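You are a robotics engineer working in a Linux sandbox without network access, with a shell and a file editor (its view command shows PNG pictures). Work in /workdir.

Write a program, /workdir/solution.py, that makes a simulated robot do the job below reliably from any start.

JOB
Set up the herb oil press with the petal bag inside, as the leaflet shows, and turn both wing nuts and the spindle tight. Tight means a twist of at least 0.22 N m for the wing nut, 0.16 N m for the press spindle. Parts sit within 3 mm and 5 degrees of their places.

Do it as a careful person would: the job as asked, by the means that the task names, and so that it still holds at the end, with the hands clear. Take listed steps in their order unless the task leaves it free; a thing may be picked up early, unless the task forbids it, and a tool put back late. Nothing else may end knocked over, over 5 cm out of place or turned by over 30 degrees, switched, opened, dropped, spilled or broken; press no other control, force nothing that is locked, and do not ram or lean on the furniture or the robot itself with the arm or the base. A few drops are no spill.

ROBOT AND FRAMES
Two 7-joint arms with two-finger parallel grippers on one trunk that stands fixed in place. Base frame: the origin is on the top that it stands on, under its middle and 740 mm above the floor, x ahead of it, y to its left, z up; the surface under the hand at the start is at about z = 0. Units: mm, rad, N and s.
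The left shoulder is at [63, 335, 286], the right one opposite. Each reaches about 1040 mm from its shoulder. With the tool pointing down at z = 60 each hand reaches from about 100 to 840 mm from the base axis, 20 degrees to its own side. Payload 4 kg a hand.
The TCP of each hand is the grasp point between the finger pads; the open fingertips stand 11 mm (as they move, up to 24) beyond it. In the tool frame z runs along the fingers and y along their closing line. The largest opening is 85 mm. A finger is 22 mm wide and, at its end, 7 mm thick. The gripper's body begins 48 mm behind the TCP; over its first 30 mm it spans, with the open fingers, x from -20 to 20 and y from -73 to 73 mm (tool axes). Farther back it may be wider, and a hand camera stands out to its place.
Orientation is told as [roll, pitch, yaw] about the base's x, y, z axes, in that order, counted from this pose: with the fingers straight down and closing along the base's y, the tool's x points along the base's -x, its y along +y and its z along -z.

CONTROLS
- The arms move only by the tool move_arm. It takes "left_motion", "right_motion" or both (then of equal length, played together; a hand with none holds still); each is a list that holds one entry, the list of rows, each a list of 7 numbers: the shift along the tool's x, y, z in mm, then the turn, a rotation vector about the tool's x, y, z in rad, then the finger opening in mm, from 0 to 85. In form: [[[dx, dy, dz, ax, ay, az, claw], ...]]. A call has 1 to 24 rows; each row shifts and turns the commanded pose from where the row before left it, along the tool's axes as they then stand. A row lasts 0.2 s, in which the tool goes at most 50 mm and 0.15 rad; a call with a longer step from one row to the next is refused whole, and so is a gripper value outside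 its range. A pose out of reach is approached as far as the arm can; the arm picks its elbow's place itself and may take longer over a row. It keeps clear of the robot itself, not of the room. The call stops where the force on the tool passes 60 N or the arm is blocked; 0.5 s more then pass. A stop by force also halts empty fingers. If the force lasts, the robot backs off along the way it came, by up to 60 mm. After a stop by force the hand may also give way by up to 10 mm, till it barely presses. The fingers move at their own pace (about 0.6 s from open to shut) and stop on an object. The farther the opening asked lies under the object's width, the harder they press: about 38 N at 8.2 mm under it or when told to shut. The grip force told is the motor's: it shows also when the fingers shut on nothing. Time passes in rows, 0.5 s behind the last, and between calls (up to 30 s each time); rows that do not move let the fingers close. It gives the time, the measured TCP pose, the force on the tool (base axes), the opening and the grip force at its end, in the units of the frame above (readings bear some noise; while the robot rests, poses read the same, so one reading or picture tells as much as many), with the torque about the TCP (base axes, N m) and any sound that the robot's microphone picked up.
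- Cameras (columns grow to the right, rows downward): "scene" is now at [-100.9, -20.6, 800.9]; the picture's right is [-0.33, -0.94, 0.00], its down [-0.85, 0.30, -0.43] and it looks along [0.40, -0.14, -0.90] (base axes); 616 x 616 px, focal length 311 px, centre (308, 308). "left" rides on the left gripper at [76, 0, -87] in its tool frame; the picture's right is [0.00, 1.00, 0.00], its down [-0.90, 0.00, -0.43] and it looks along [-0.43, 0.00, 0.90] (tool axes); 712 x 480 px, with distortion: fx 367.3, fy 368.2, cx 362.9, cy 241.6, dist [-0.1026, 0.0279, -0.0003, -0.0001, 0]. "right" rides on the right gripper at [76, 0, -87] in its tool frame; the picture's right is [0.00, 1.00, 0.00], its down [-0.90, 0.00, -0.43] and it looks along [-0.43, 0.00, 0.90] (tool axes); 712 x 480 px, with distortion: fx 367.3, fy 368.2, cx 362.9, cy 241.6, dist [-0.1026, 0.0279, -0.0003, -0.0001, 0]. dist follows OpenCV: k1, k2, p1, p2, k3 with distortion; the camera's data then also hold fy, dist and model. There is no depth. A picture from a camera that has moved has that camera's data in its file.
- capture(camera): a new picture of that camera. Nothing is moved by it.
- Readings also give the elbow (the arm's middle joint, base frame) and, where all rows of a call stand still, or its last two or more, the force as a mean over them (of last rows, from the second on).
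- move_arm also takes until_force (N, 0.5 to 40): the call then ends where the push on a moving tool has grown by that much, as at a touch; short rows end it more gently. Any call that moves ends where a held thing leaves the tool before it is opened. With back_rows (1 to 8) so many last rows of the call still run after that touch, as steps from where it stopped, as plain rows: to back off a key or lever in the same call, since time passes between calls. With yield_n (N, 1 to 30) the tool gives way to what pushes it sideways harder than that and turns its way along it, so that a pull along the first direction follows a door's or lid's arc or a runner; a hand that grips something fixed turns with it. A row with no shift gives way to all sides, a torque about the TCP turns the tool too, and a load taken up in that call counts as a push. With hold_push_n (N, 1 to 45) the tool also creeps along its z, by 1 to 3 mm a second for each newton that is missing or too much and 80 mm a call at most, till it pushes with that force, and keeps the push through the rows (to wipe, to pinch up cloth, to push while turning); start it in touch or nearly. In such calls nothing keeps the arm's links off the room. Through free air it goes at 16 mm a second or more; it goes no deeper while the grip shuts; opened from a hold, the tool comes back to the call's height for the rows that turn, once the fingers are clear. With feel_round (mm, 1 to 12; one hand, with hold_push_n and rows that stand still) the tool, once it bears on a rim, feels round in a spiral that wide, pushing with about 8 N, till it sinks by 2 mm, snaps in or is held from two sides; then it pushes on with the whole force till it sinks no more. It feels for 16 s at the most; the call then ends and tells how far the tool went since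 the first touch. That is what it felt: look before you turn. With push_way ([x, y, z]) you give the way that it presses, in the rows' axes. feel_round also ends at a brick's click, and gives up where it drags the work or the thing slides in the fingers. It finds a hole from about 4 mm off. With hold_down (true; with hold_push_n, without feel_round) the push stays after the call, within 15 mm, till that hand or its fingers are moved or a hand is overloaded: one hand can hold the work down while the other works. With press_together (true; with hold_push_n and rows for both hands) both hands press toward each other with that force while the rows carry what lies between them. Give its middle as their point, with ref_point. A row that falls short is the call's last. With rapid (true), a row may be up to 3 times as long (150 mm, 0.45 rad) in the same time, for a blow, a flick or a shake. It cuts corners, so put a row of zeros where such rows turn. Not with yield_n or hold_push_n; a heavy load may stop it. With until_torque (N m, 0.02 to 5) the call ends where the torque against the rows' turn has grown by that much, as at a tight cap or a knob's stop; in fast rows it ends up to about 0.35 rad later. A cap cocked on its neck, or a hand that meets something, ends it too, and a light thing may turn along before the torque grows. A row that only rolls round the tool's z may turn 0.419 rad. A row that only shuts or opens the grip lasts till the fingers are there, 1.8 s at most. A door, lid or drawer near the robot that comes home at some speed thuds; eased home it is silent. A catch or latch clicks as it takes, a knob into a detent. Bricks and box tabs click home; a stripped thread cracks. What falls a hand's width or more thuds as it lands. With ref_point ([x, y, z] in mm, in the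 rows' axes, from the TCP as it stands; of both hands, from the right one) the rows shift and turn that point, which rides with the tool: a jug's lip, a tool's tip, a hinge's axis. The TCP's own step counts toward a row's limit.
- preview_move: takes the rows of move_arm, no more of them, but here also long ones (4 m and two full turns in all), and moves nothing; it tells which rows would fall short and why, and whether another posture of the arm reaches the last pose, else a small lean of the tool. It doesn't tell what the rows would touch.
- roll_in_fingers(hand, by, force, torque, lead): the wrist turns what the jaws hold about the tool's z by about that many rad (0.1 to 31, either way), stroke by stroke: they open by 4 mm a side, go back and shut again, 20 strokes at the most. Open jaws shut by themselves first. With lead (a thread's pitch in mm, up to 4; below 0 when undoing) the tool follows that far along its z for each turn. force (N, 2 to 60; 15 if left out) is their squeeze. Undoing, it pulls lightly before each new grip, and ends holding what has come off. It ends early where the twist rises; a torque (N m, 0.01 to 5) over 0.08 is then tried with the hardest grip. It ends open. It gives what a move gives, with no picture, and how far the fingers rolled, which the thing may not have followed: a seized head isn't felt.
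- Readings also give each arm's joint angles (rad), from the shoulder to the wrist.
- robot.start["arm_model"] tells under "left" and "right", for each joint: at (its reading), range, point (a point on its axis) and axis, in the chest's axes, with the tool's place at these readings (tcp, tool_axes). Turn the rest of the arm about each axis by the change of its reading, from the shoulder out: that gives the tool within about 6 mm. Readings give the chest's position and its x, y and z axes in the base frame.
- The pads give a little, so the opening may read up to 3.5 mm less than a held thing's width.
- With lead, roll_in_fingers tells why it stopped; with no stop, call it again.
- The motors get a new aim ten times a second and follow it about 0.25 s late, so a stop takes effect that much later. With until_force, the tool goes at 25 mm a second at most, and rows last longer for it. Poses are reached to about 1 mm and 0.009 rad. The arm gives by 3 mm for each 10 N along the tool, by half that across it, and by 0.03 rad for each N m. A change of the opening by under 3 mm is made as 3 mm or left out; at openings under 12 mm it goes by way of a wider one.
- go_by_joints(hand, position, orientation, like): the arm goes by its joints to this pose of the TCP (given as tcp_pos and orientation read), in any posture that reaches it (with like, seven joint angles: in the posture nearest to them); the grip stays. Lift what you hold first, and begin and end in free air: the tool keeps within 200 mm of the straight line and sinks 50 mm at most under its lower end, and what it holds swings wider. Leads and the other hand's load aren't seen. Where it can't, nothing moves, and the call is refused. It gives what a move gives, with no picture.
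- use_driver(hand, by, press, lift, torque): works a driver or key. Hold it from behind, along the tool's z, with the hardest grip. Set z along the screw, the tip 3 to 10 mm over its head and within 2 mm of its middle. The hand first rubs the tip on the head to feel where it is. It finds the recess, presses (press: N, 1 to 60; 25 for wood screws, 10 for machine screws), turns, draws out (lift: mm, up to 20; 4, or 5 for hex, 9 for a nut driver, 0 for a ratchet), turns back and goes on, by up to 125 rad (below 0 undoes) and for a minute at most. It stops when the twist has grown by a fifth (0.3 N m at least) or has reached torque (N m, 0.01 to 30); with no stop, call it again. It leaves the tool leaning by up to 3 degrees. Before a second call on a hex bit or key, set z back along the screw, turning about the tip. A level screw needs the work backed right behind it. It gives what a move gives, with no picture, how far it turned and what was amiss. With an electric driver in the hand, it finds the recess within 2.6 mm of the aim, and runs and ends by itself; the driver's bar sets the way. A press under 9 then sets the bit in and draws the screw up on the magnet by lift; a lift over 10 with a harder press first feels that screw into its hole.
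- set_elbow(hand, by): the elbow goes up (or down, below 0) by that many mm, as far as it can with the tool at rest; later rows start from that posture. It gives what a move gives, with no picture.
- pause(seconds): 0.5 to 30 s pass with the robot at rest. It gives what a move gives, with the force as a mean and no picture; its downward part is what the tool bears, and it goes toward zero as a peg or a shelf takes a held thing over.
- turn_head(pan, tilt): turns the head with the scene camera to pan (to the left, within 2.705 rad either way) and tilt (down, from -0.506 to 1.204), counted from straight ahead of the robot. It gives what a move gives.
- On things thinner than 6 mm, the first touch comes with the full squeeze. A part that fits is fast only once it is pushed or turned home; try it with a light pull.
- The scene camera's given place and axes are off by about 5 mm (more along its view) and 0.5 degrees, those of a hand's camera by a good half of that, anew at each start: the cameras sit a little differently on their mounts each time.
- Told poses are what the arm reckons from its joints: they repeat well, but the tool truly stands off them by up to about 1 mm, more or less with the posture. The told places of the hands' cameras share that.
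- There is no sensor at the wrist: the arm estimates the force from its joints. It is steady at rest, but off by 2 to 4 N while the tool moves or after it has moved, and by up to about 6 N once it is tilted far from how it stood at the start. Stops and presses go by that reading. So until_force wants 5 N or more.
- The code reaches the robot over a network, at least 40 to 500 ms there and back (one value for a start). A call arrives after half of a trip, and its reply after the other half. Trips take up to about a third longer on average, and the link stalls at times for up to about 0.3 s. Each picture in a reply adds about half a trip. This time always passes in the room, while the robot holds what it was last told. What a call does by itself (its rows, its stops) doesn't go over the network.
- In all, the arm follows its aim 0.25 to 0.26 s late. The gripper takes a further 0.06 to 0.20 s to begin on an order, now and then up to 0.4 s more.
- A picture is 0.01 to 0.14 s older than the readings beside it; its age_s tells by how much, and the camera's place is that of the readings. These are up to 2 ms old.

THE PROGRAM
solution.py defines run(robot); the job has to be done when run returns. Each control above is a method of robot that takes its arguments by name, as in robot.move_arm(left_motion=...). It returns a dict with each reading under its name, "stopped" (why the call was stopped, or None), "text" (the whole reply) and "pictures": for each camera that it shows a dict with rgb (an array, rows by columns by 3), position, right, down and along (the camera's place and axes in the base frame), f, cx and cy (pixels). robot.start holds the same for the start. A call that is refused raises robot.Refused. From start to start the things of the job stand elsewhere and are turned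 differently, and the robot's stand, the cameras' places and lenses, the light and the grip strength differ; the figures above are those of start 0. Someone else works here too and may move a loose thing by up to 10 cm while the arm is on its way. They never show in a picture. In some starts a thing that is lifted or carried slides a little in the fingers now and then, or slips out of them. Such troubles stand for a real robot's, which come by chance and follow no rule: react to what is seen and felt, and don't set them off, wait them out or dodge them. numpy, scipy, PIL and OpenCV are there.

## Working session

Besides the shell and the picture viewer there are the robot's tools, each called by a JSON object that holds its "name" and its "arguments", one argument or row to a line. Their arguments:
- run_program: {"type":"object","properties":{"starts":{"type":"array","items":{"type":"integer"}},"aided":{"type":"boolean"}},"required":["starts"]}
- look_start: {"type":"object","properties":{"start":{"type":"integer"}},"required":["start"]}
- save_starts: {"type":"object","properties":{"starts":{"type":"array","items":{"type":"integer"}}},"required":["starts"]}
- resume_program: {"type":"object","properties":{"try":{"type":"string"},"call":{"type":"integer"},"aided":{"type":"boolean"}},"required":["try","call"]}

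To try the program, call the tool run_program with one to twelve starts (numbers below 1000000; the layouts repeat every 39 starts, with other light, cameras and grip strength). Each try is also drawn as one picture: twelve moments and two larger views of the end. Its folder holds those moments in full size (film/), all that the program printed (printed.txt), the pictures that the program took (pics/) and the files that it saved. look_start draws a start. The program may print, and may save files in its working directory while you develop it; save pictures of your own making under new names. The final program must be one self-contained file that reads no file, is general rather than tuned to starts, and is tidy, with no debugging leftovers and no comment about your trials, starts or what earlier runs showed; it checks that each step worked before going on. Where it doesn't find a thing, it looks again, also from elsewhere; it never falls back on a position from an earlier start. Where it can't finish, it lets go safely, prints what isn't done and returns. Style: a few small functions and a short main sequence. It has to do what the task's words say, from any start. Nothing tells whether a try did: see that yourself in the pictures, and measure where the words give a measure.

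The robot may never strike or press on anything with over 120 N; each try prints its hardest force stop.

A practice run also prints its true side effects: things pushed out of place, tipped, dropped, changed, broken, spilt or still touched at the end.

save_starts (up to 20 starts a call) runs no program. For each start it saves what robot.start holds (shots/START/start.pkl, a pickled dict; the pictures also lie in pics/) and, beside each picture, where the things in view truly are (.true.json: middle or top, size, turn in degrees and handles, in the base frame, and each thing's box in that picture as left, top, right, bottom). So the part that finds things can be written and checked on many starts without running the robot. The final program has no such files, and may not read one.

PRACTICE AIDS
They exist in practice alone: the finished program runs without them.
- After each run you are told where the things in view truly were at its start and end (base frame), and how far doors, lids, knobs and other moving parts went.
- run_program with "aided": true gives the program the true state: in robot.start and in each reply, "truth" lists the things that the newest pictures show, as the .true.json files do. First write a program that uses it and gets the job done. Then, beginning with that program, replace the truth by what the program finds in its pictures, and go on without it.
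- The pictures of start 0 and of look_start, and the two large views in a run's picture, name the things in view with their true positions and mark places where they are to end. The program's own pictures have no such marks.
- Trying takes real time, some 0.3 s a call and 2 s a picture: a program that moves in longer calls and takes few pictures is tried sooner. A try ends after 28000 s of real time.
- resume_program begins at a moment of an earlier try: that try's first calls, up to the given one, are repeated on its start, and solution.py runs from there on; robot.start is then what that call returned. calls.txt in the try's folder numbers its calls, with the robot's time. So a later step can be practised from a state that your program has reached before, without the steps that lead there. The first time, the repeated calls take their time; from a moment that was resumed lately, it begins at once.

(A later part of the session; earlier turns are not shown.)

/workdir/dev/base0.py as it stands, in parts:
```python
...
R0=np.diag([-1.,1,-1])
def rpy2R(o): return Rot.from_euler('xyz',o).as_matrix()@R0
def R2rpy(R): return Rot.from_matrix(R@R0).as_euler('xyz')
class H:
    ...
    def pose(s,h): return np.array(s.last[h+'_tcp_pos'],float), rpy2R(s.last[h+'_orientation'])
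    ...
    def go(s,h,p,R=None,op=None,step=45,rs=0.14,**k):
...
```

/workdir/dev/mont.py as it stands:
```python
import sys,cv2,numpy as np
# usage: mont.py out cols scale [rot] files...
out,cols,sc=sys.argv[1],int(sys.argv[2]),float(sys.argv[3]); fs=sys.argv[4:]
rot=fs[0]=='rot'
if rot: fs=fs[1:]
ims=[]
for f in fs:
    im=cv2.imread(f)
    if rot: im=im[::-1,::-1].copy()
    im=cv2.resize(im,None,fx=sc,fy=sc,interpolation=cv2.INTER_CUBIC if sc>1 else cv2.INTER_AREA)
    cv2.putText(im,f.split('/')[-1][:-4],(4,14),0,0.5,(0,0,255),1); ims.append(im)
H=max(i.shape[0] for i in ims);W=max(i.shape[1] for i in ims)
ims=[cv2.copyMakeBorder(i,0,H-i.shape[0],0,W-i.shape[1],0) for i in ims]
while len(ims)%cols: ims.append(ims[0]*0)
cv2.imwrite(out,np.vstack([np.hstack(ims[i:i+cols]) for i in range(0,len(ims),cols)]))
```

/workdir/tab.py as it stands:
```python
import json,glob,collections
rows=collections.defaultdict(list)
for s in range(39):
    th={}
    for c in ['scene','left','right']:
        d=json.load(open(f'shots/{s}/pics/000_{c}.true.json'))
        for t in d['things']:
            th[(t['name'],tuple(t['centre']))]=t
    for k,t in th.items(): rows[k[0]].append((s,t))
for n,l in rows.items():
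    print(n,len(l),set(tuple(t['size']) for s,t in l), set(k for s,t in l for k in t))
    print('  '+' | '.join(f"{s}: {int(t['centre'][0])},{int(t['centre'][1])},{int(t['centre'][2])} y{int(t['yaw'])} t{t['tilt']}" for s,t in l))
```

View /workdir/v/a.png

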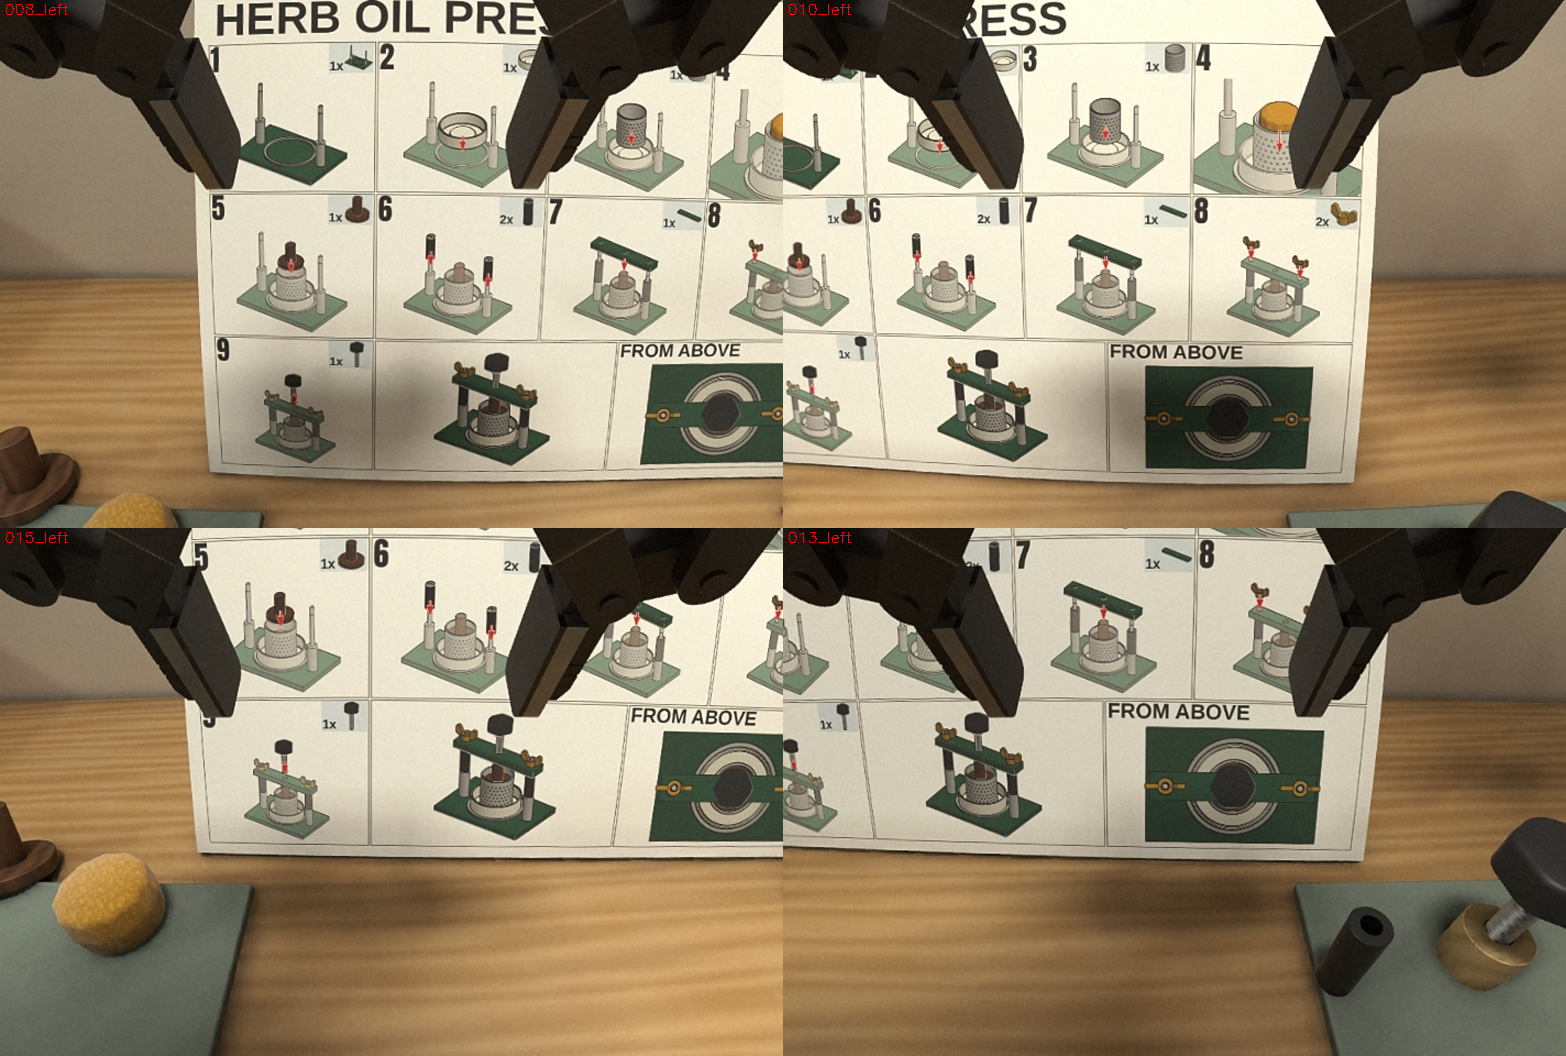

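View /workdir/v/b.png

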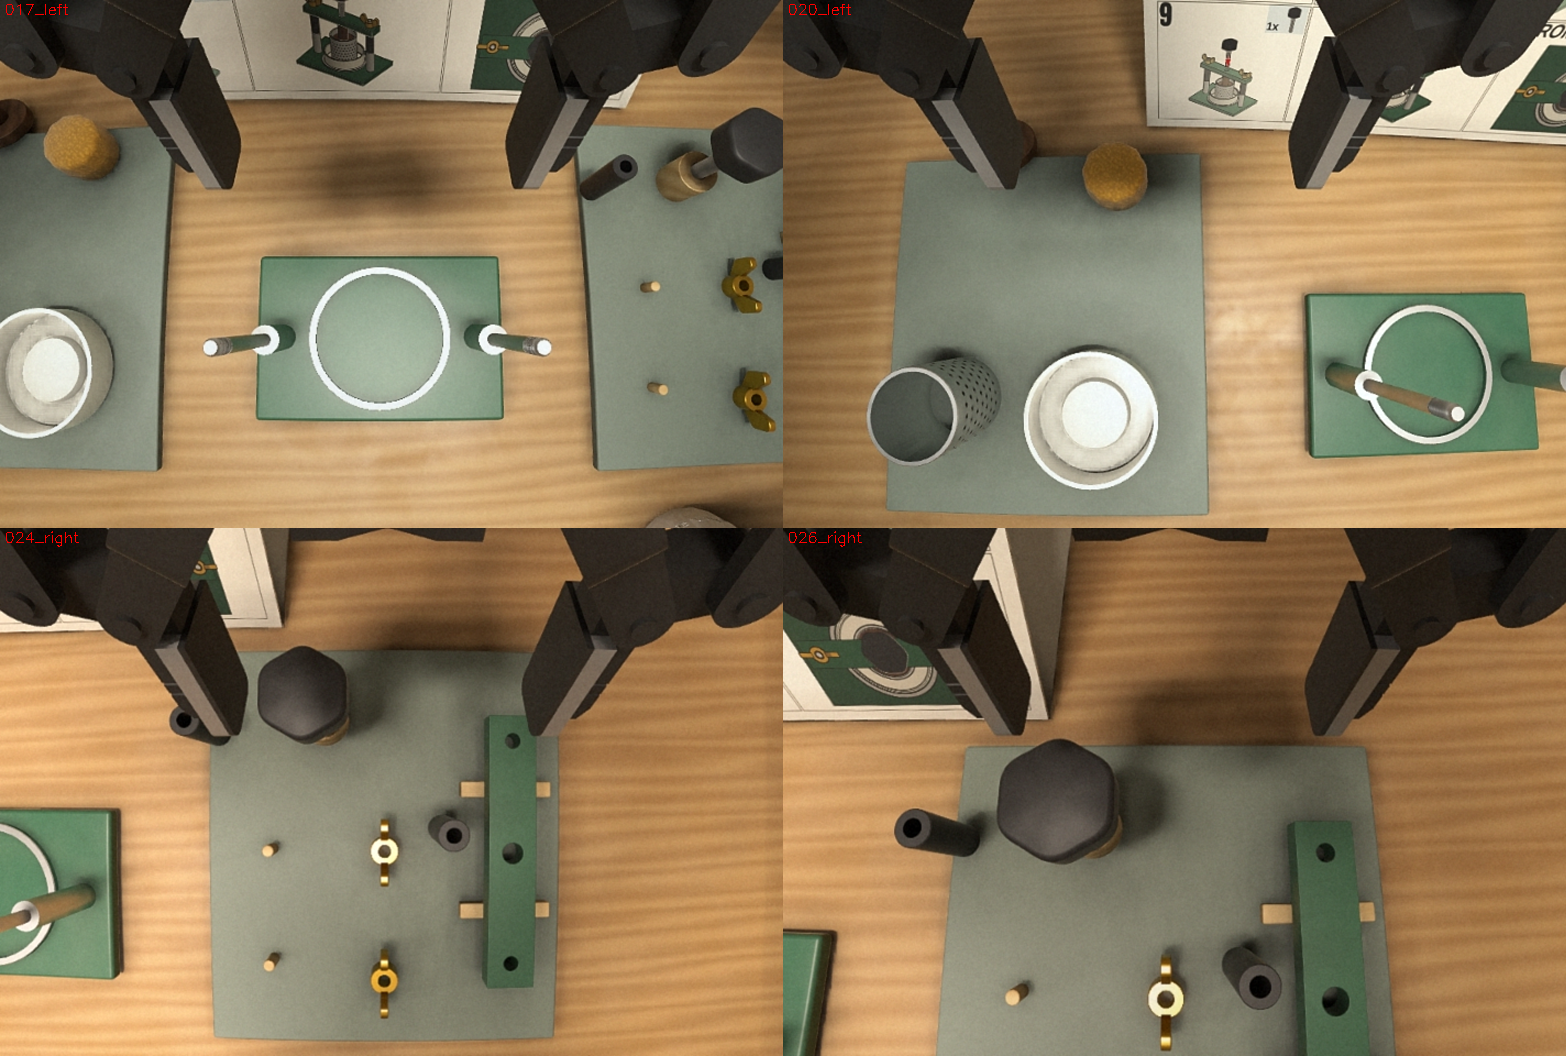

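View /workdir/runs/004_start35/film.png

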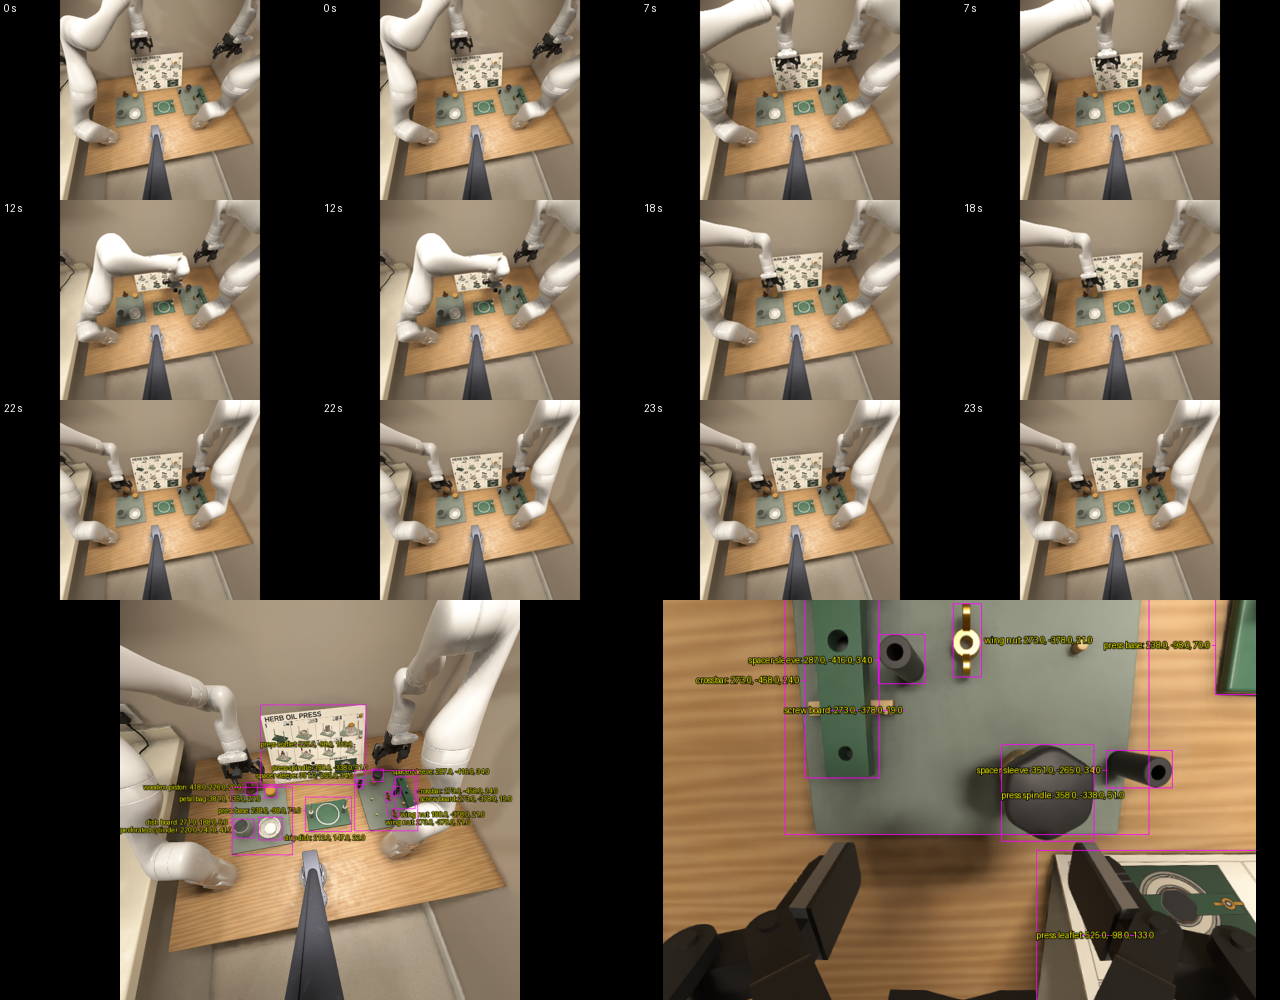

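```bash
cd /workdir
cat > dev/kin0.py <<'E'
import numpy as np
from scipy.spatial.transform import Rotation as Rot
def rotm(v): 
    import cv2
    return cv2.Rodrigues(np.asarray(v,float))[0]
class Kin:
    def __init__(s,start,h):
        m=start['arm_model'][h]; c=np.array(start['chest position']); A=np.array(start['chest axes']).T
        s.at=np.array(m['at']); s.lim=np.array(m['range'])
        s.pt=np.array(m['point'])@A.T+c; s.ax=np.array(m['axis'])@A.T; s.ax/=np.linalg.norm(s.ax,axis=1)[:,None]
        s.tcp=A@np.array(m['tcp'])+c; s.R=A@np.array(m['tool_axes']).T
    def fk(s,q):
        R=np.eye(3);t=np.zeros(3);P=[];Ax=[]
        for i in range(7):
            P.append(R@s.pt[i]+t);Ax.append(R@s.ax[i])
            Ri=rotm(s.ax[i]*(q[i]-s.at[i])); t=t+R@(s.pt[i]-Ri@s.pt[i]); R=R@Ri
        return R@s.tcp+t,R@s.R,np.array(P),np.array(Ax)
    def ik(s,p,R,q,it=60):
        q=np.array(q,float)
        for _ in range(it):
            t,Q,P,A=s.fk(q)
            e=np.r_[(p-t)/300,Rot.from_matrix(R@Q.T).as_rotvec()]
            if np.linalg.norm(e)<1e-3: return q,True
            J=np.r_[np.cross(A,t-P).T/300,A.T]
            d=J.T@np.linalg.solve(J@J.T+1e-3*np.eye(6),e)
            d*=min(1,0.3/np.abs(d).max())
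            q=np.clip(q+d,s.lim[:,0]+.03,s.lim[:,1]-.03)
        return q,False
E
cat > /tmp/t.py <<'E'
import sys,pickle; sys.path.insert(0,'dev')
from kin0 import *; from base0 import *
np.set_printoptions(precision=1,suppress=True)
for S in (0,35):
  st=pickle.load(open(f'shots/{S}/start.pkl','rb'))
  for h in ('left','right'):
    k=Kin(st,h); t,R,P,A=k.fk(st[h+'_joint angles']); print(t,st[h+'_tcp_pos'],R.round(2).tolist())
    t,R,P,A=k.fk(np.zeros(7)); print(t,R.round(2).tolist(),P.round(1).tolist(),A.round(2).tolist())
E
python3 /tmp/t.py
```

```text
[542.6 -31.8 284.5] [542.4, -32.6, 284.2] [[-1.0, -0.0, 0.0], [-0.0, 1.0, 0.0], [-0.0, 0.0, -1.0]]
[  60.   328.8 1330.4] [[-1.0, -0.0, 0.0], [0.0, -1.0, -0.0], [0.0, -0.0, 1.0]] [[60.0, 330.1, 157.5], [60.1, 335.4, 285.8], [60.0, 341.8, 496.2], [60.0, 335.5, 706.6], [60.1, 329.1, 915.0], [60.0, 328.9, 1020.9], [60.0, 328.8, 1188.4]] [[0.0, 0.0, -1.0], [0.0, 1.0, 0.0], [-0.0, 0.0, 1.0], [0.0, 1.0, -0.0], [-0.0, 0.0, 1.0], [0.0, 1.0, -0.0], [0.0, -0.0, 1.0]]
[ 437.3 -481.1  294.3] [437.8, -480.9, 294.0] [[-1.0, 0.0, 0.0], [0.0, 1.0, -0.0], [-0.0, -0.0, -1.0]]
[  59.7 -328.7 1330.4] [[-1.0, -0.0, 0.0], [0.0, -1.0, -0.0], [0.0, -0.0, 1.0]] [[59.8, -329.9, 157.5], [59.8, -335.3, 285.8], [59.8, -341.7, 496.2], [59.8, -335.4, 706.5], [59.8, -328.9, 915.0], [59.7, -328.8, 1020.9], [59.7, -328.7, 1188.4]] [[0.0, 0.0, 1.0], [0.0, 1.0, 0.0], [-0.0, 0.0, -1.0], [0.0, 1.0, 0.0], [-0.0, 0.0, -1.0], [0.0, 1.0, 0.0], [-0.0, 0.0, -1.0]]
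[542.5   4.8 334.5] [542.9, 4.9, 334.6] [[-1.0, 0.0, -0.0], [0.0, 1.0, -0.0], [0.0, -0.0, -1.0]]
[  59.8  328.6 1330.5] [[-1.0, 0.0, -0.0], [-0.0, -1.0, 0.0], [-0.0, 0.0, 1.0]] [[59.9, 330.0, 157.5], [59.9, 335.4, 285.8], [59.9, 341.7, 496.2], [59.8, 335.4, 706.6], [59.9, 329.1, 915.0], [59.8, 328.8, 1021.0], [59.8, 328.6, 1188.5]] [[0.0, 0.0, -1.0], [-0.0, 1.0, 0.0], [-0.0, -0.0, 1.0], [-0.0, 1.0, 0.0], [-0.0, -0.0, 1.0], [-0.0, 1.0, -0.0], [-0.0, 0.0, 1.0]]
[ 383.1 -497.   350.9] [383.0, -496.8, 350.8] [[-1.0, 0.0, 0.0], [0.0, 1.0, -0.0], [-0.0, -0.0, -1.0]]
[  59.9 -328.6 1330.5] [[-1.0, 0.0, -0.0], [-0.0, -1.0, 0.0], [-0.0, 0.0, 1.0]] [[59.9, -330.0, 157.5], [59.9, -335.4, 285.8], [59.9, -341.7, 496.2], [59.9, -335.4, 706.6], [60.0, -329.0, 915.0], [59.9, -328.8, 1021.0], [59.9, -328.6, 1188.5]] [[0.0, 0.0, 1.0], [-0.0, 1.0, 0.0], [-0.0, 0.0, -1.0], [-0.0, 1.0, -0.0], [-0.0, -0.0, -1.0], [-0.0, 1.0, -0.0], [0.0, -0.0, -1.0]]
```

```bash
cd /workdir; cat dev/base0.py dev/kin0.py > solution.py; cat >> solution.py <<'E'
CP=np.array([76,0,-87.]); CA=np.array([-.43,0,.903]); CD=np.array([-.903,0,-.43])
def look(h,hand,T,d,yaw,pitch,up=0.2,zsafe=230,op=85):
    R=Rot.from_euler('yz',[pitch,yaw]).as_matrix()@R0
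    v=R@(CA-up*CD); v/=np.linalg.norm(v)
    p=np.array(T)-d*v-R@CP
    q=h.pose(hand)[0]
    if q[2]<zsafe: h.go(hand,[q[0],q[1],zsafe])
    try: h.last=h.r.go_by_joints(hand=hand,position=[float(p[0]),float(p[1]),float(max(zsafe,p[2]))],orientation=R2rpy(R).tolist())
    except h.r.Refused as e: print('refused',e); return
    h.go(hand,p,R,op=op); h.r.capture(camera=hand)
def run(robot):
    h=H(robot)
    h.go('right',[400,-480,350]); h.go('left',[330,100,340])
    # posts / base
    look(h,'left',[238,-28,120],100,-1.0,-0.9,up=0.1)
    look(h,'left',[238,-28,60],150,-1.0,-0.7)
    look(h,'left',[238,-98,20],170,0,-0.4,zsafe=260)
    look(h,'left',[238,-98,20],190,3.14,0.0,zsafe=260)
    # dish, cylinder
    look(h,'left',[212,147,20],120,-1.57,0.4)
    look(h,'left',[212,147,20],130,3.14,-0.3)
    look(h,'left',[220,247,40],130,3.14,-0.5)
    look(h,'left',[220,247,40],160,3.14,0.43,up=0)
    look(h,'left',[381,135,27],100,0,-0.4)
    look(h,'left',[418,226,29],110,0.3,-0.4)
    look(h,'left',[418,226,29],110,1.57,-0.4)
    look(h,'left',[273,-378,21],120,-1.57,-0.3)
    look(h,'left',[188,-378,21],90,-1.57,-0.5,zsafe=250)
    look(h,'left',[358,-338,50],120,-1.0,-0.6,zsafe=250)
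    h.go('left',[300,-200,330]);h.go('left',[300,200,330])
    look(h,'right',[273,-458,24],130,1.57,-0.4)
    look(h,'right',[273,-378,21],130,3.14,0.2)
    look(h,'right',[273,-458,21],160,3.14,0.4)
    # gripper pictures
    q=h.pose('right')[0]; h.go('right',[q[0],q[1],330])
    h.last=robot.go_by_joints(hand='right',position=[330,-100,330],orientation=[0,0,0])
    R=Rot.from_euler('yz',[-1.57+0.44,-1.57]).as_matrix()@R0
    h.last=robot.go_by_joints(hand='left',position=[330,80,450],orientation=R2rpy(R).tolist())
    robot.capture(camera='left')
    h.go('right',[330,-100,330],rpy2R([0,0,1.57])); robot.capture(camera='left')
    h.go('right',[330,-100,330],op=45);h.go('right',[330,-100,330]); robot.capture(camera='left');robot.capture(camera='right')
    h.go('right',[330,-100,330],op=20);h.go('right',[330,-100,330]); robot.capture(camera='left');robot.capture(camera='right')
    h.go('right',[330,-100,330],op=0);h.go('right',[330,-100,330]); robot.capture(camera='left');robot.capture(camera='right')
    h.go('right',[330,-100,330],rpy2R([0,0,0])); robot.capture(camera='left')
E
```

```text
(no output)
```

{"name": "run_program", "arguments": {
  "starts": [35]
}}

```text
start 35: the program ran to its end; ended at 148 s after 87 calls; force stops 0; side effects: none; picture: runs/005_start35/film.png
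truly, at the start (base frame, mm): press base middle [238.0, -98.0, 70.0], turned -90.0 degrees; drip dish middle [212.0, 147.0, 22.0], turned -89.0 degrees; perforated cylinder middle [220.0, 247.0, 41.0], turned -89.0 degrees; petal bag middle [381.0, 135.0, 27.0], turned -176.0 degrees; wooden piston middle [418.0, 226.0, 29.0], turned -116.0 degrees; crossbar middle [273.0, -458.0, 24.0], turned 0.0 degrees; spacer sleeve middle [287.0, -416.0, 34.0], turned 109.0 degrees; spacer sleeve middle [351.0, -265.0, 34.0], turned 160.0 degrees; wing nut middle [188.0, -378.0, 21.0], turned 0.0 degrees; wing nut middle [273.0, -378.0, 21.0], turned 0.0 degrees; press spindle middle [358.0, -338.0, 51.0], turned 180.0 degrees; press leaflet middle [525.0, -98.0, 133.0], turned -91.0 degrees; screw board middle [273.0, -378.0, 19.0], turned -90.0 degrees
truly, at the end (base frame, mm): press base middle [238.0, -98.0, 70.0], turned -90.0 degrees; drip dish middle [262.0, 150.0, 22.0], turned -113.0 degrees; perforated cylinder middle [220.0, 247.0, 41.0], turned -89.0 degrees; petal bag middle [381.0, 135.0, 27.0], turned -176.0 degrees; wooden piston middle [418.0, 226.0, 29.0], turned -116.0 degrees; crossbar middle [273.0, -458.0, 24.0], turned 0.0 degrees; spacer sleeve middle [287.0, -416.0, 34.0], turned 109.0 degrees; spacer sleeve middle [351.0, -265.0, 34.0], turned 160.0 degrees; wing nut middle [188.0, -378.0, 21.0], turned 0.0 degrees; wing nut middle [273.0, -378.0, 21.0], turned 0.0 degrees; press spindle middle [358.0, -338.0, 51.0], turned 180.0 degrees; press leaflet middle [525.0, -98.0, 133.0], turned -91.0 degrees; screw board middle [273.0, -378.0, 19.0], turned -90.0 degrees; dish board middle [271.0, 188.0, 5.0], turned -89.0 degrees
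 [300. 200. 330.] err [-1.8 -0.4  3. ] [-0.001 -0.002  0.001] None t 107.0 q [2.669, 0.4, 3.047, 2.248, -0.677, 1.246, -1.55] F [1.0, -0.8, 2.0] op 85.2 []
right go [ 273.  -432.5   77.2] err [-0.1 -0.   0.3] [ 0.002 -0.004  0.004] None t 114.8 q [-1.014, 0.511, -0.262, 2.286, -0.264, 0.658, -0.567] F [0.3, 1.1, -2.3] op 85.2 []
right go [ 272.9 -432.5  230. ] err [0.1 0.8 0.1] [-0.009 -0.003 -0.001] None t 116.3 q [-1.023, 0.136, -0.239, 2.075, -0.262, 1.225, -0.658] F [-0.1, -0.2, -1.4] op 85.2 []
right go [ 221.9 -377.9   50.5] err [  0.6  -0.3 146. ] [ 0.002  0.004 -0.002] None t 122.7 q [-0.834, -0.36, -0.236, 2.527, -0.267, 0.82, 0.773] F [-0.3, 2.4, 0.3] op 85.2 []
right go [ 222.5 -378.2  230. ] err [-0.4  0.3 -0.1] [-0.002 -0.003 -0.   ] None t 123.7 q [-0.829, -0.431, -0.204, 2.435, -0.243, 0.981, 0.754] F [-2.0, -0.5, -1.3] op 85.2 []
right go [ 212.5 -457.9   69.4] err [  0.   -0.2 138.2] [-0.003  0.004  0.002] None t 127.7 q [-1.059, -0.284, 0.194, 2.529, -0.45, 0.808, 1.548] F [-1.0, 2.1, -1.1] op 85.2 []
right go [ 212.5 -458.1  330. ] err [-0.6 -0.2 -0.2] [ 0.003 -0.005 -0.004] None t 129.0 q [-1.112, -0.447, 0.117, 2.18, -0.339, 1.278, 1.293] F [-1.5, 2.3, -1.0] op 85.2 []
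right go [ 330. -100.  330.] err [ 1.  -0.4 -0.2] [ 0.005 -0.004  0.004] None t 138.2 q [-0.208, 0.843, -1.92, 1.644, 0.803, 1.772, 3.063] F [0.2, 0.0, -1.4] op 85.2 []
right go [ 330. -100.  330.] err [-1.   0.1 -0.1] [-0.002 -0.    -0.   ] None t 139.6 q [-0.204, 0.838, -1.916, 1.646, 0.799, 1.77, 3.06] F [1.2, 0.0, -1.6] op 45.1 []
right go [ 330. -100.  330.] err [ 0.1 -0.1 -0.2] [0. 0. 0.] None t 140.4 q [-0.206, 0.84, -1.916, 1.644, 0.801, 1.772, 3.061] F [0.6, 0.2, -1.2] op 45.1 []
right go [ 330. -100.  330.] err [0.1 0.  0.6] [0. 0. 0.] None t 141.9 q [-0.204, 0.838, -1.916, 1.642, 0.799, 1.773, 3.061] F [0.2, -0.2, -1.4] op 19.9 []
right go [ 330. -100.  330.] err [-0.1 -0.3 -0.5] [0. 0. 0.] None t 142.7 q [-0.206, 0.84, -1.916, 1.644, 0.801, 1.772, 3.061] F [0.0, -0.7, -0.8] op 19.9 []
right go [ 330. -100.  330.] err [0.3 1.1 0.7] [0. 0. 0.] None t 143.9 q [-0.202, 0.838, -1.915, 1.639, 0.799, 1.773, 3.061] F [-0.3, -0.8, -1.1] op 0.0 []
right go [ 330. -100.  330.] err [ 0.  -0.2 -0.4] [0. 0. 0.] None t 144.7 q [-0.206, 0.84, -1.916, 1.644, 0.801, 1.772, 3.061] F [-0.6, -0.4, -1.1] op 0.0 []
right go [ 330. -100.  330.] err [-0.4 -0.4  0. ] [-0.002  0.003 -0.003] None t 148.0 q [-0.314, 0.48, -1.522, 1.637, 0.478, 1.492, 1.894] F [-0.2, 0.0, -1.4] op 0.0 []
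```

```bash
cd /workdir; P=runs/005_start35/pics; ls $P/*.png | xargs -n1 basename | tr '\n' ' '; grep -n refused runs/005_start35/printed.txt; F=($(ls $P/*.png | tail -n +4)); python3 dev/mont.py v/a.png 2 1.1 rot ${F[@]:0:6}; python3 dev/mont.py v/b.png 2 1.1 rot ${F[@]:6:6};python3 dev/mont.py v/c.png 2 1.1 rot ${F[@]:12:4}; python3 dev/mont.py v/d.png 3 0.75 ${F[@]:17:9}
```

```text
000_left.png 000_right.png 000_scene.png 007_left.png 012_left.png 017_left.png 022_left.png 027_left.png 032_left.png 036_left.png 042_left.png 047_left.png 052_left.png 057_left.png 062_left.png 067_left.png 074_right.png 079_right.png 084_right.png 089_left.png 091_left.png 094_left.png 095_right.png 099_left.png 100_right.png 103_left.png 104_right.png 106_left.png 3:refused it found no way there; nothing moved
```

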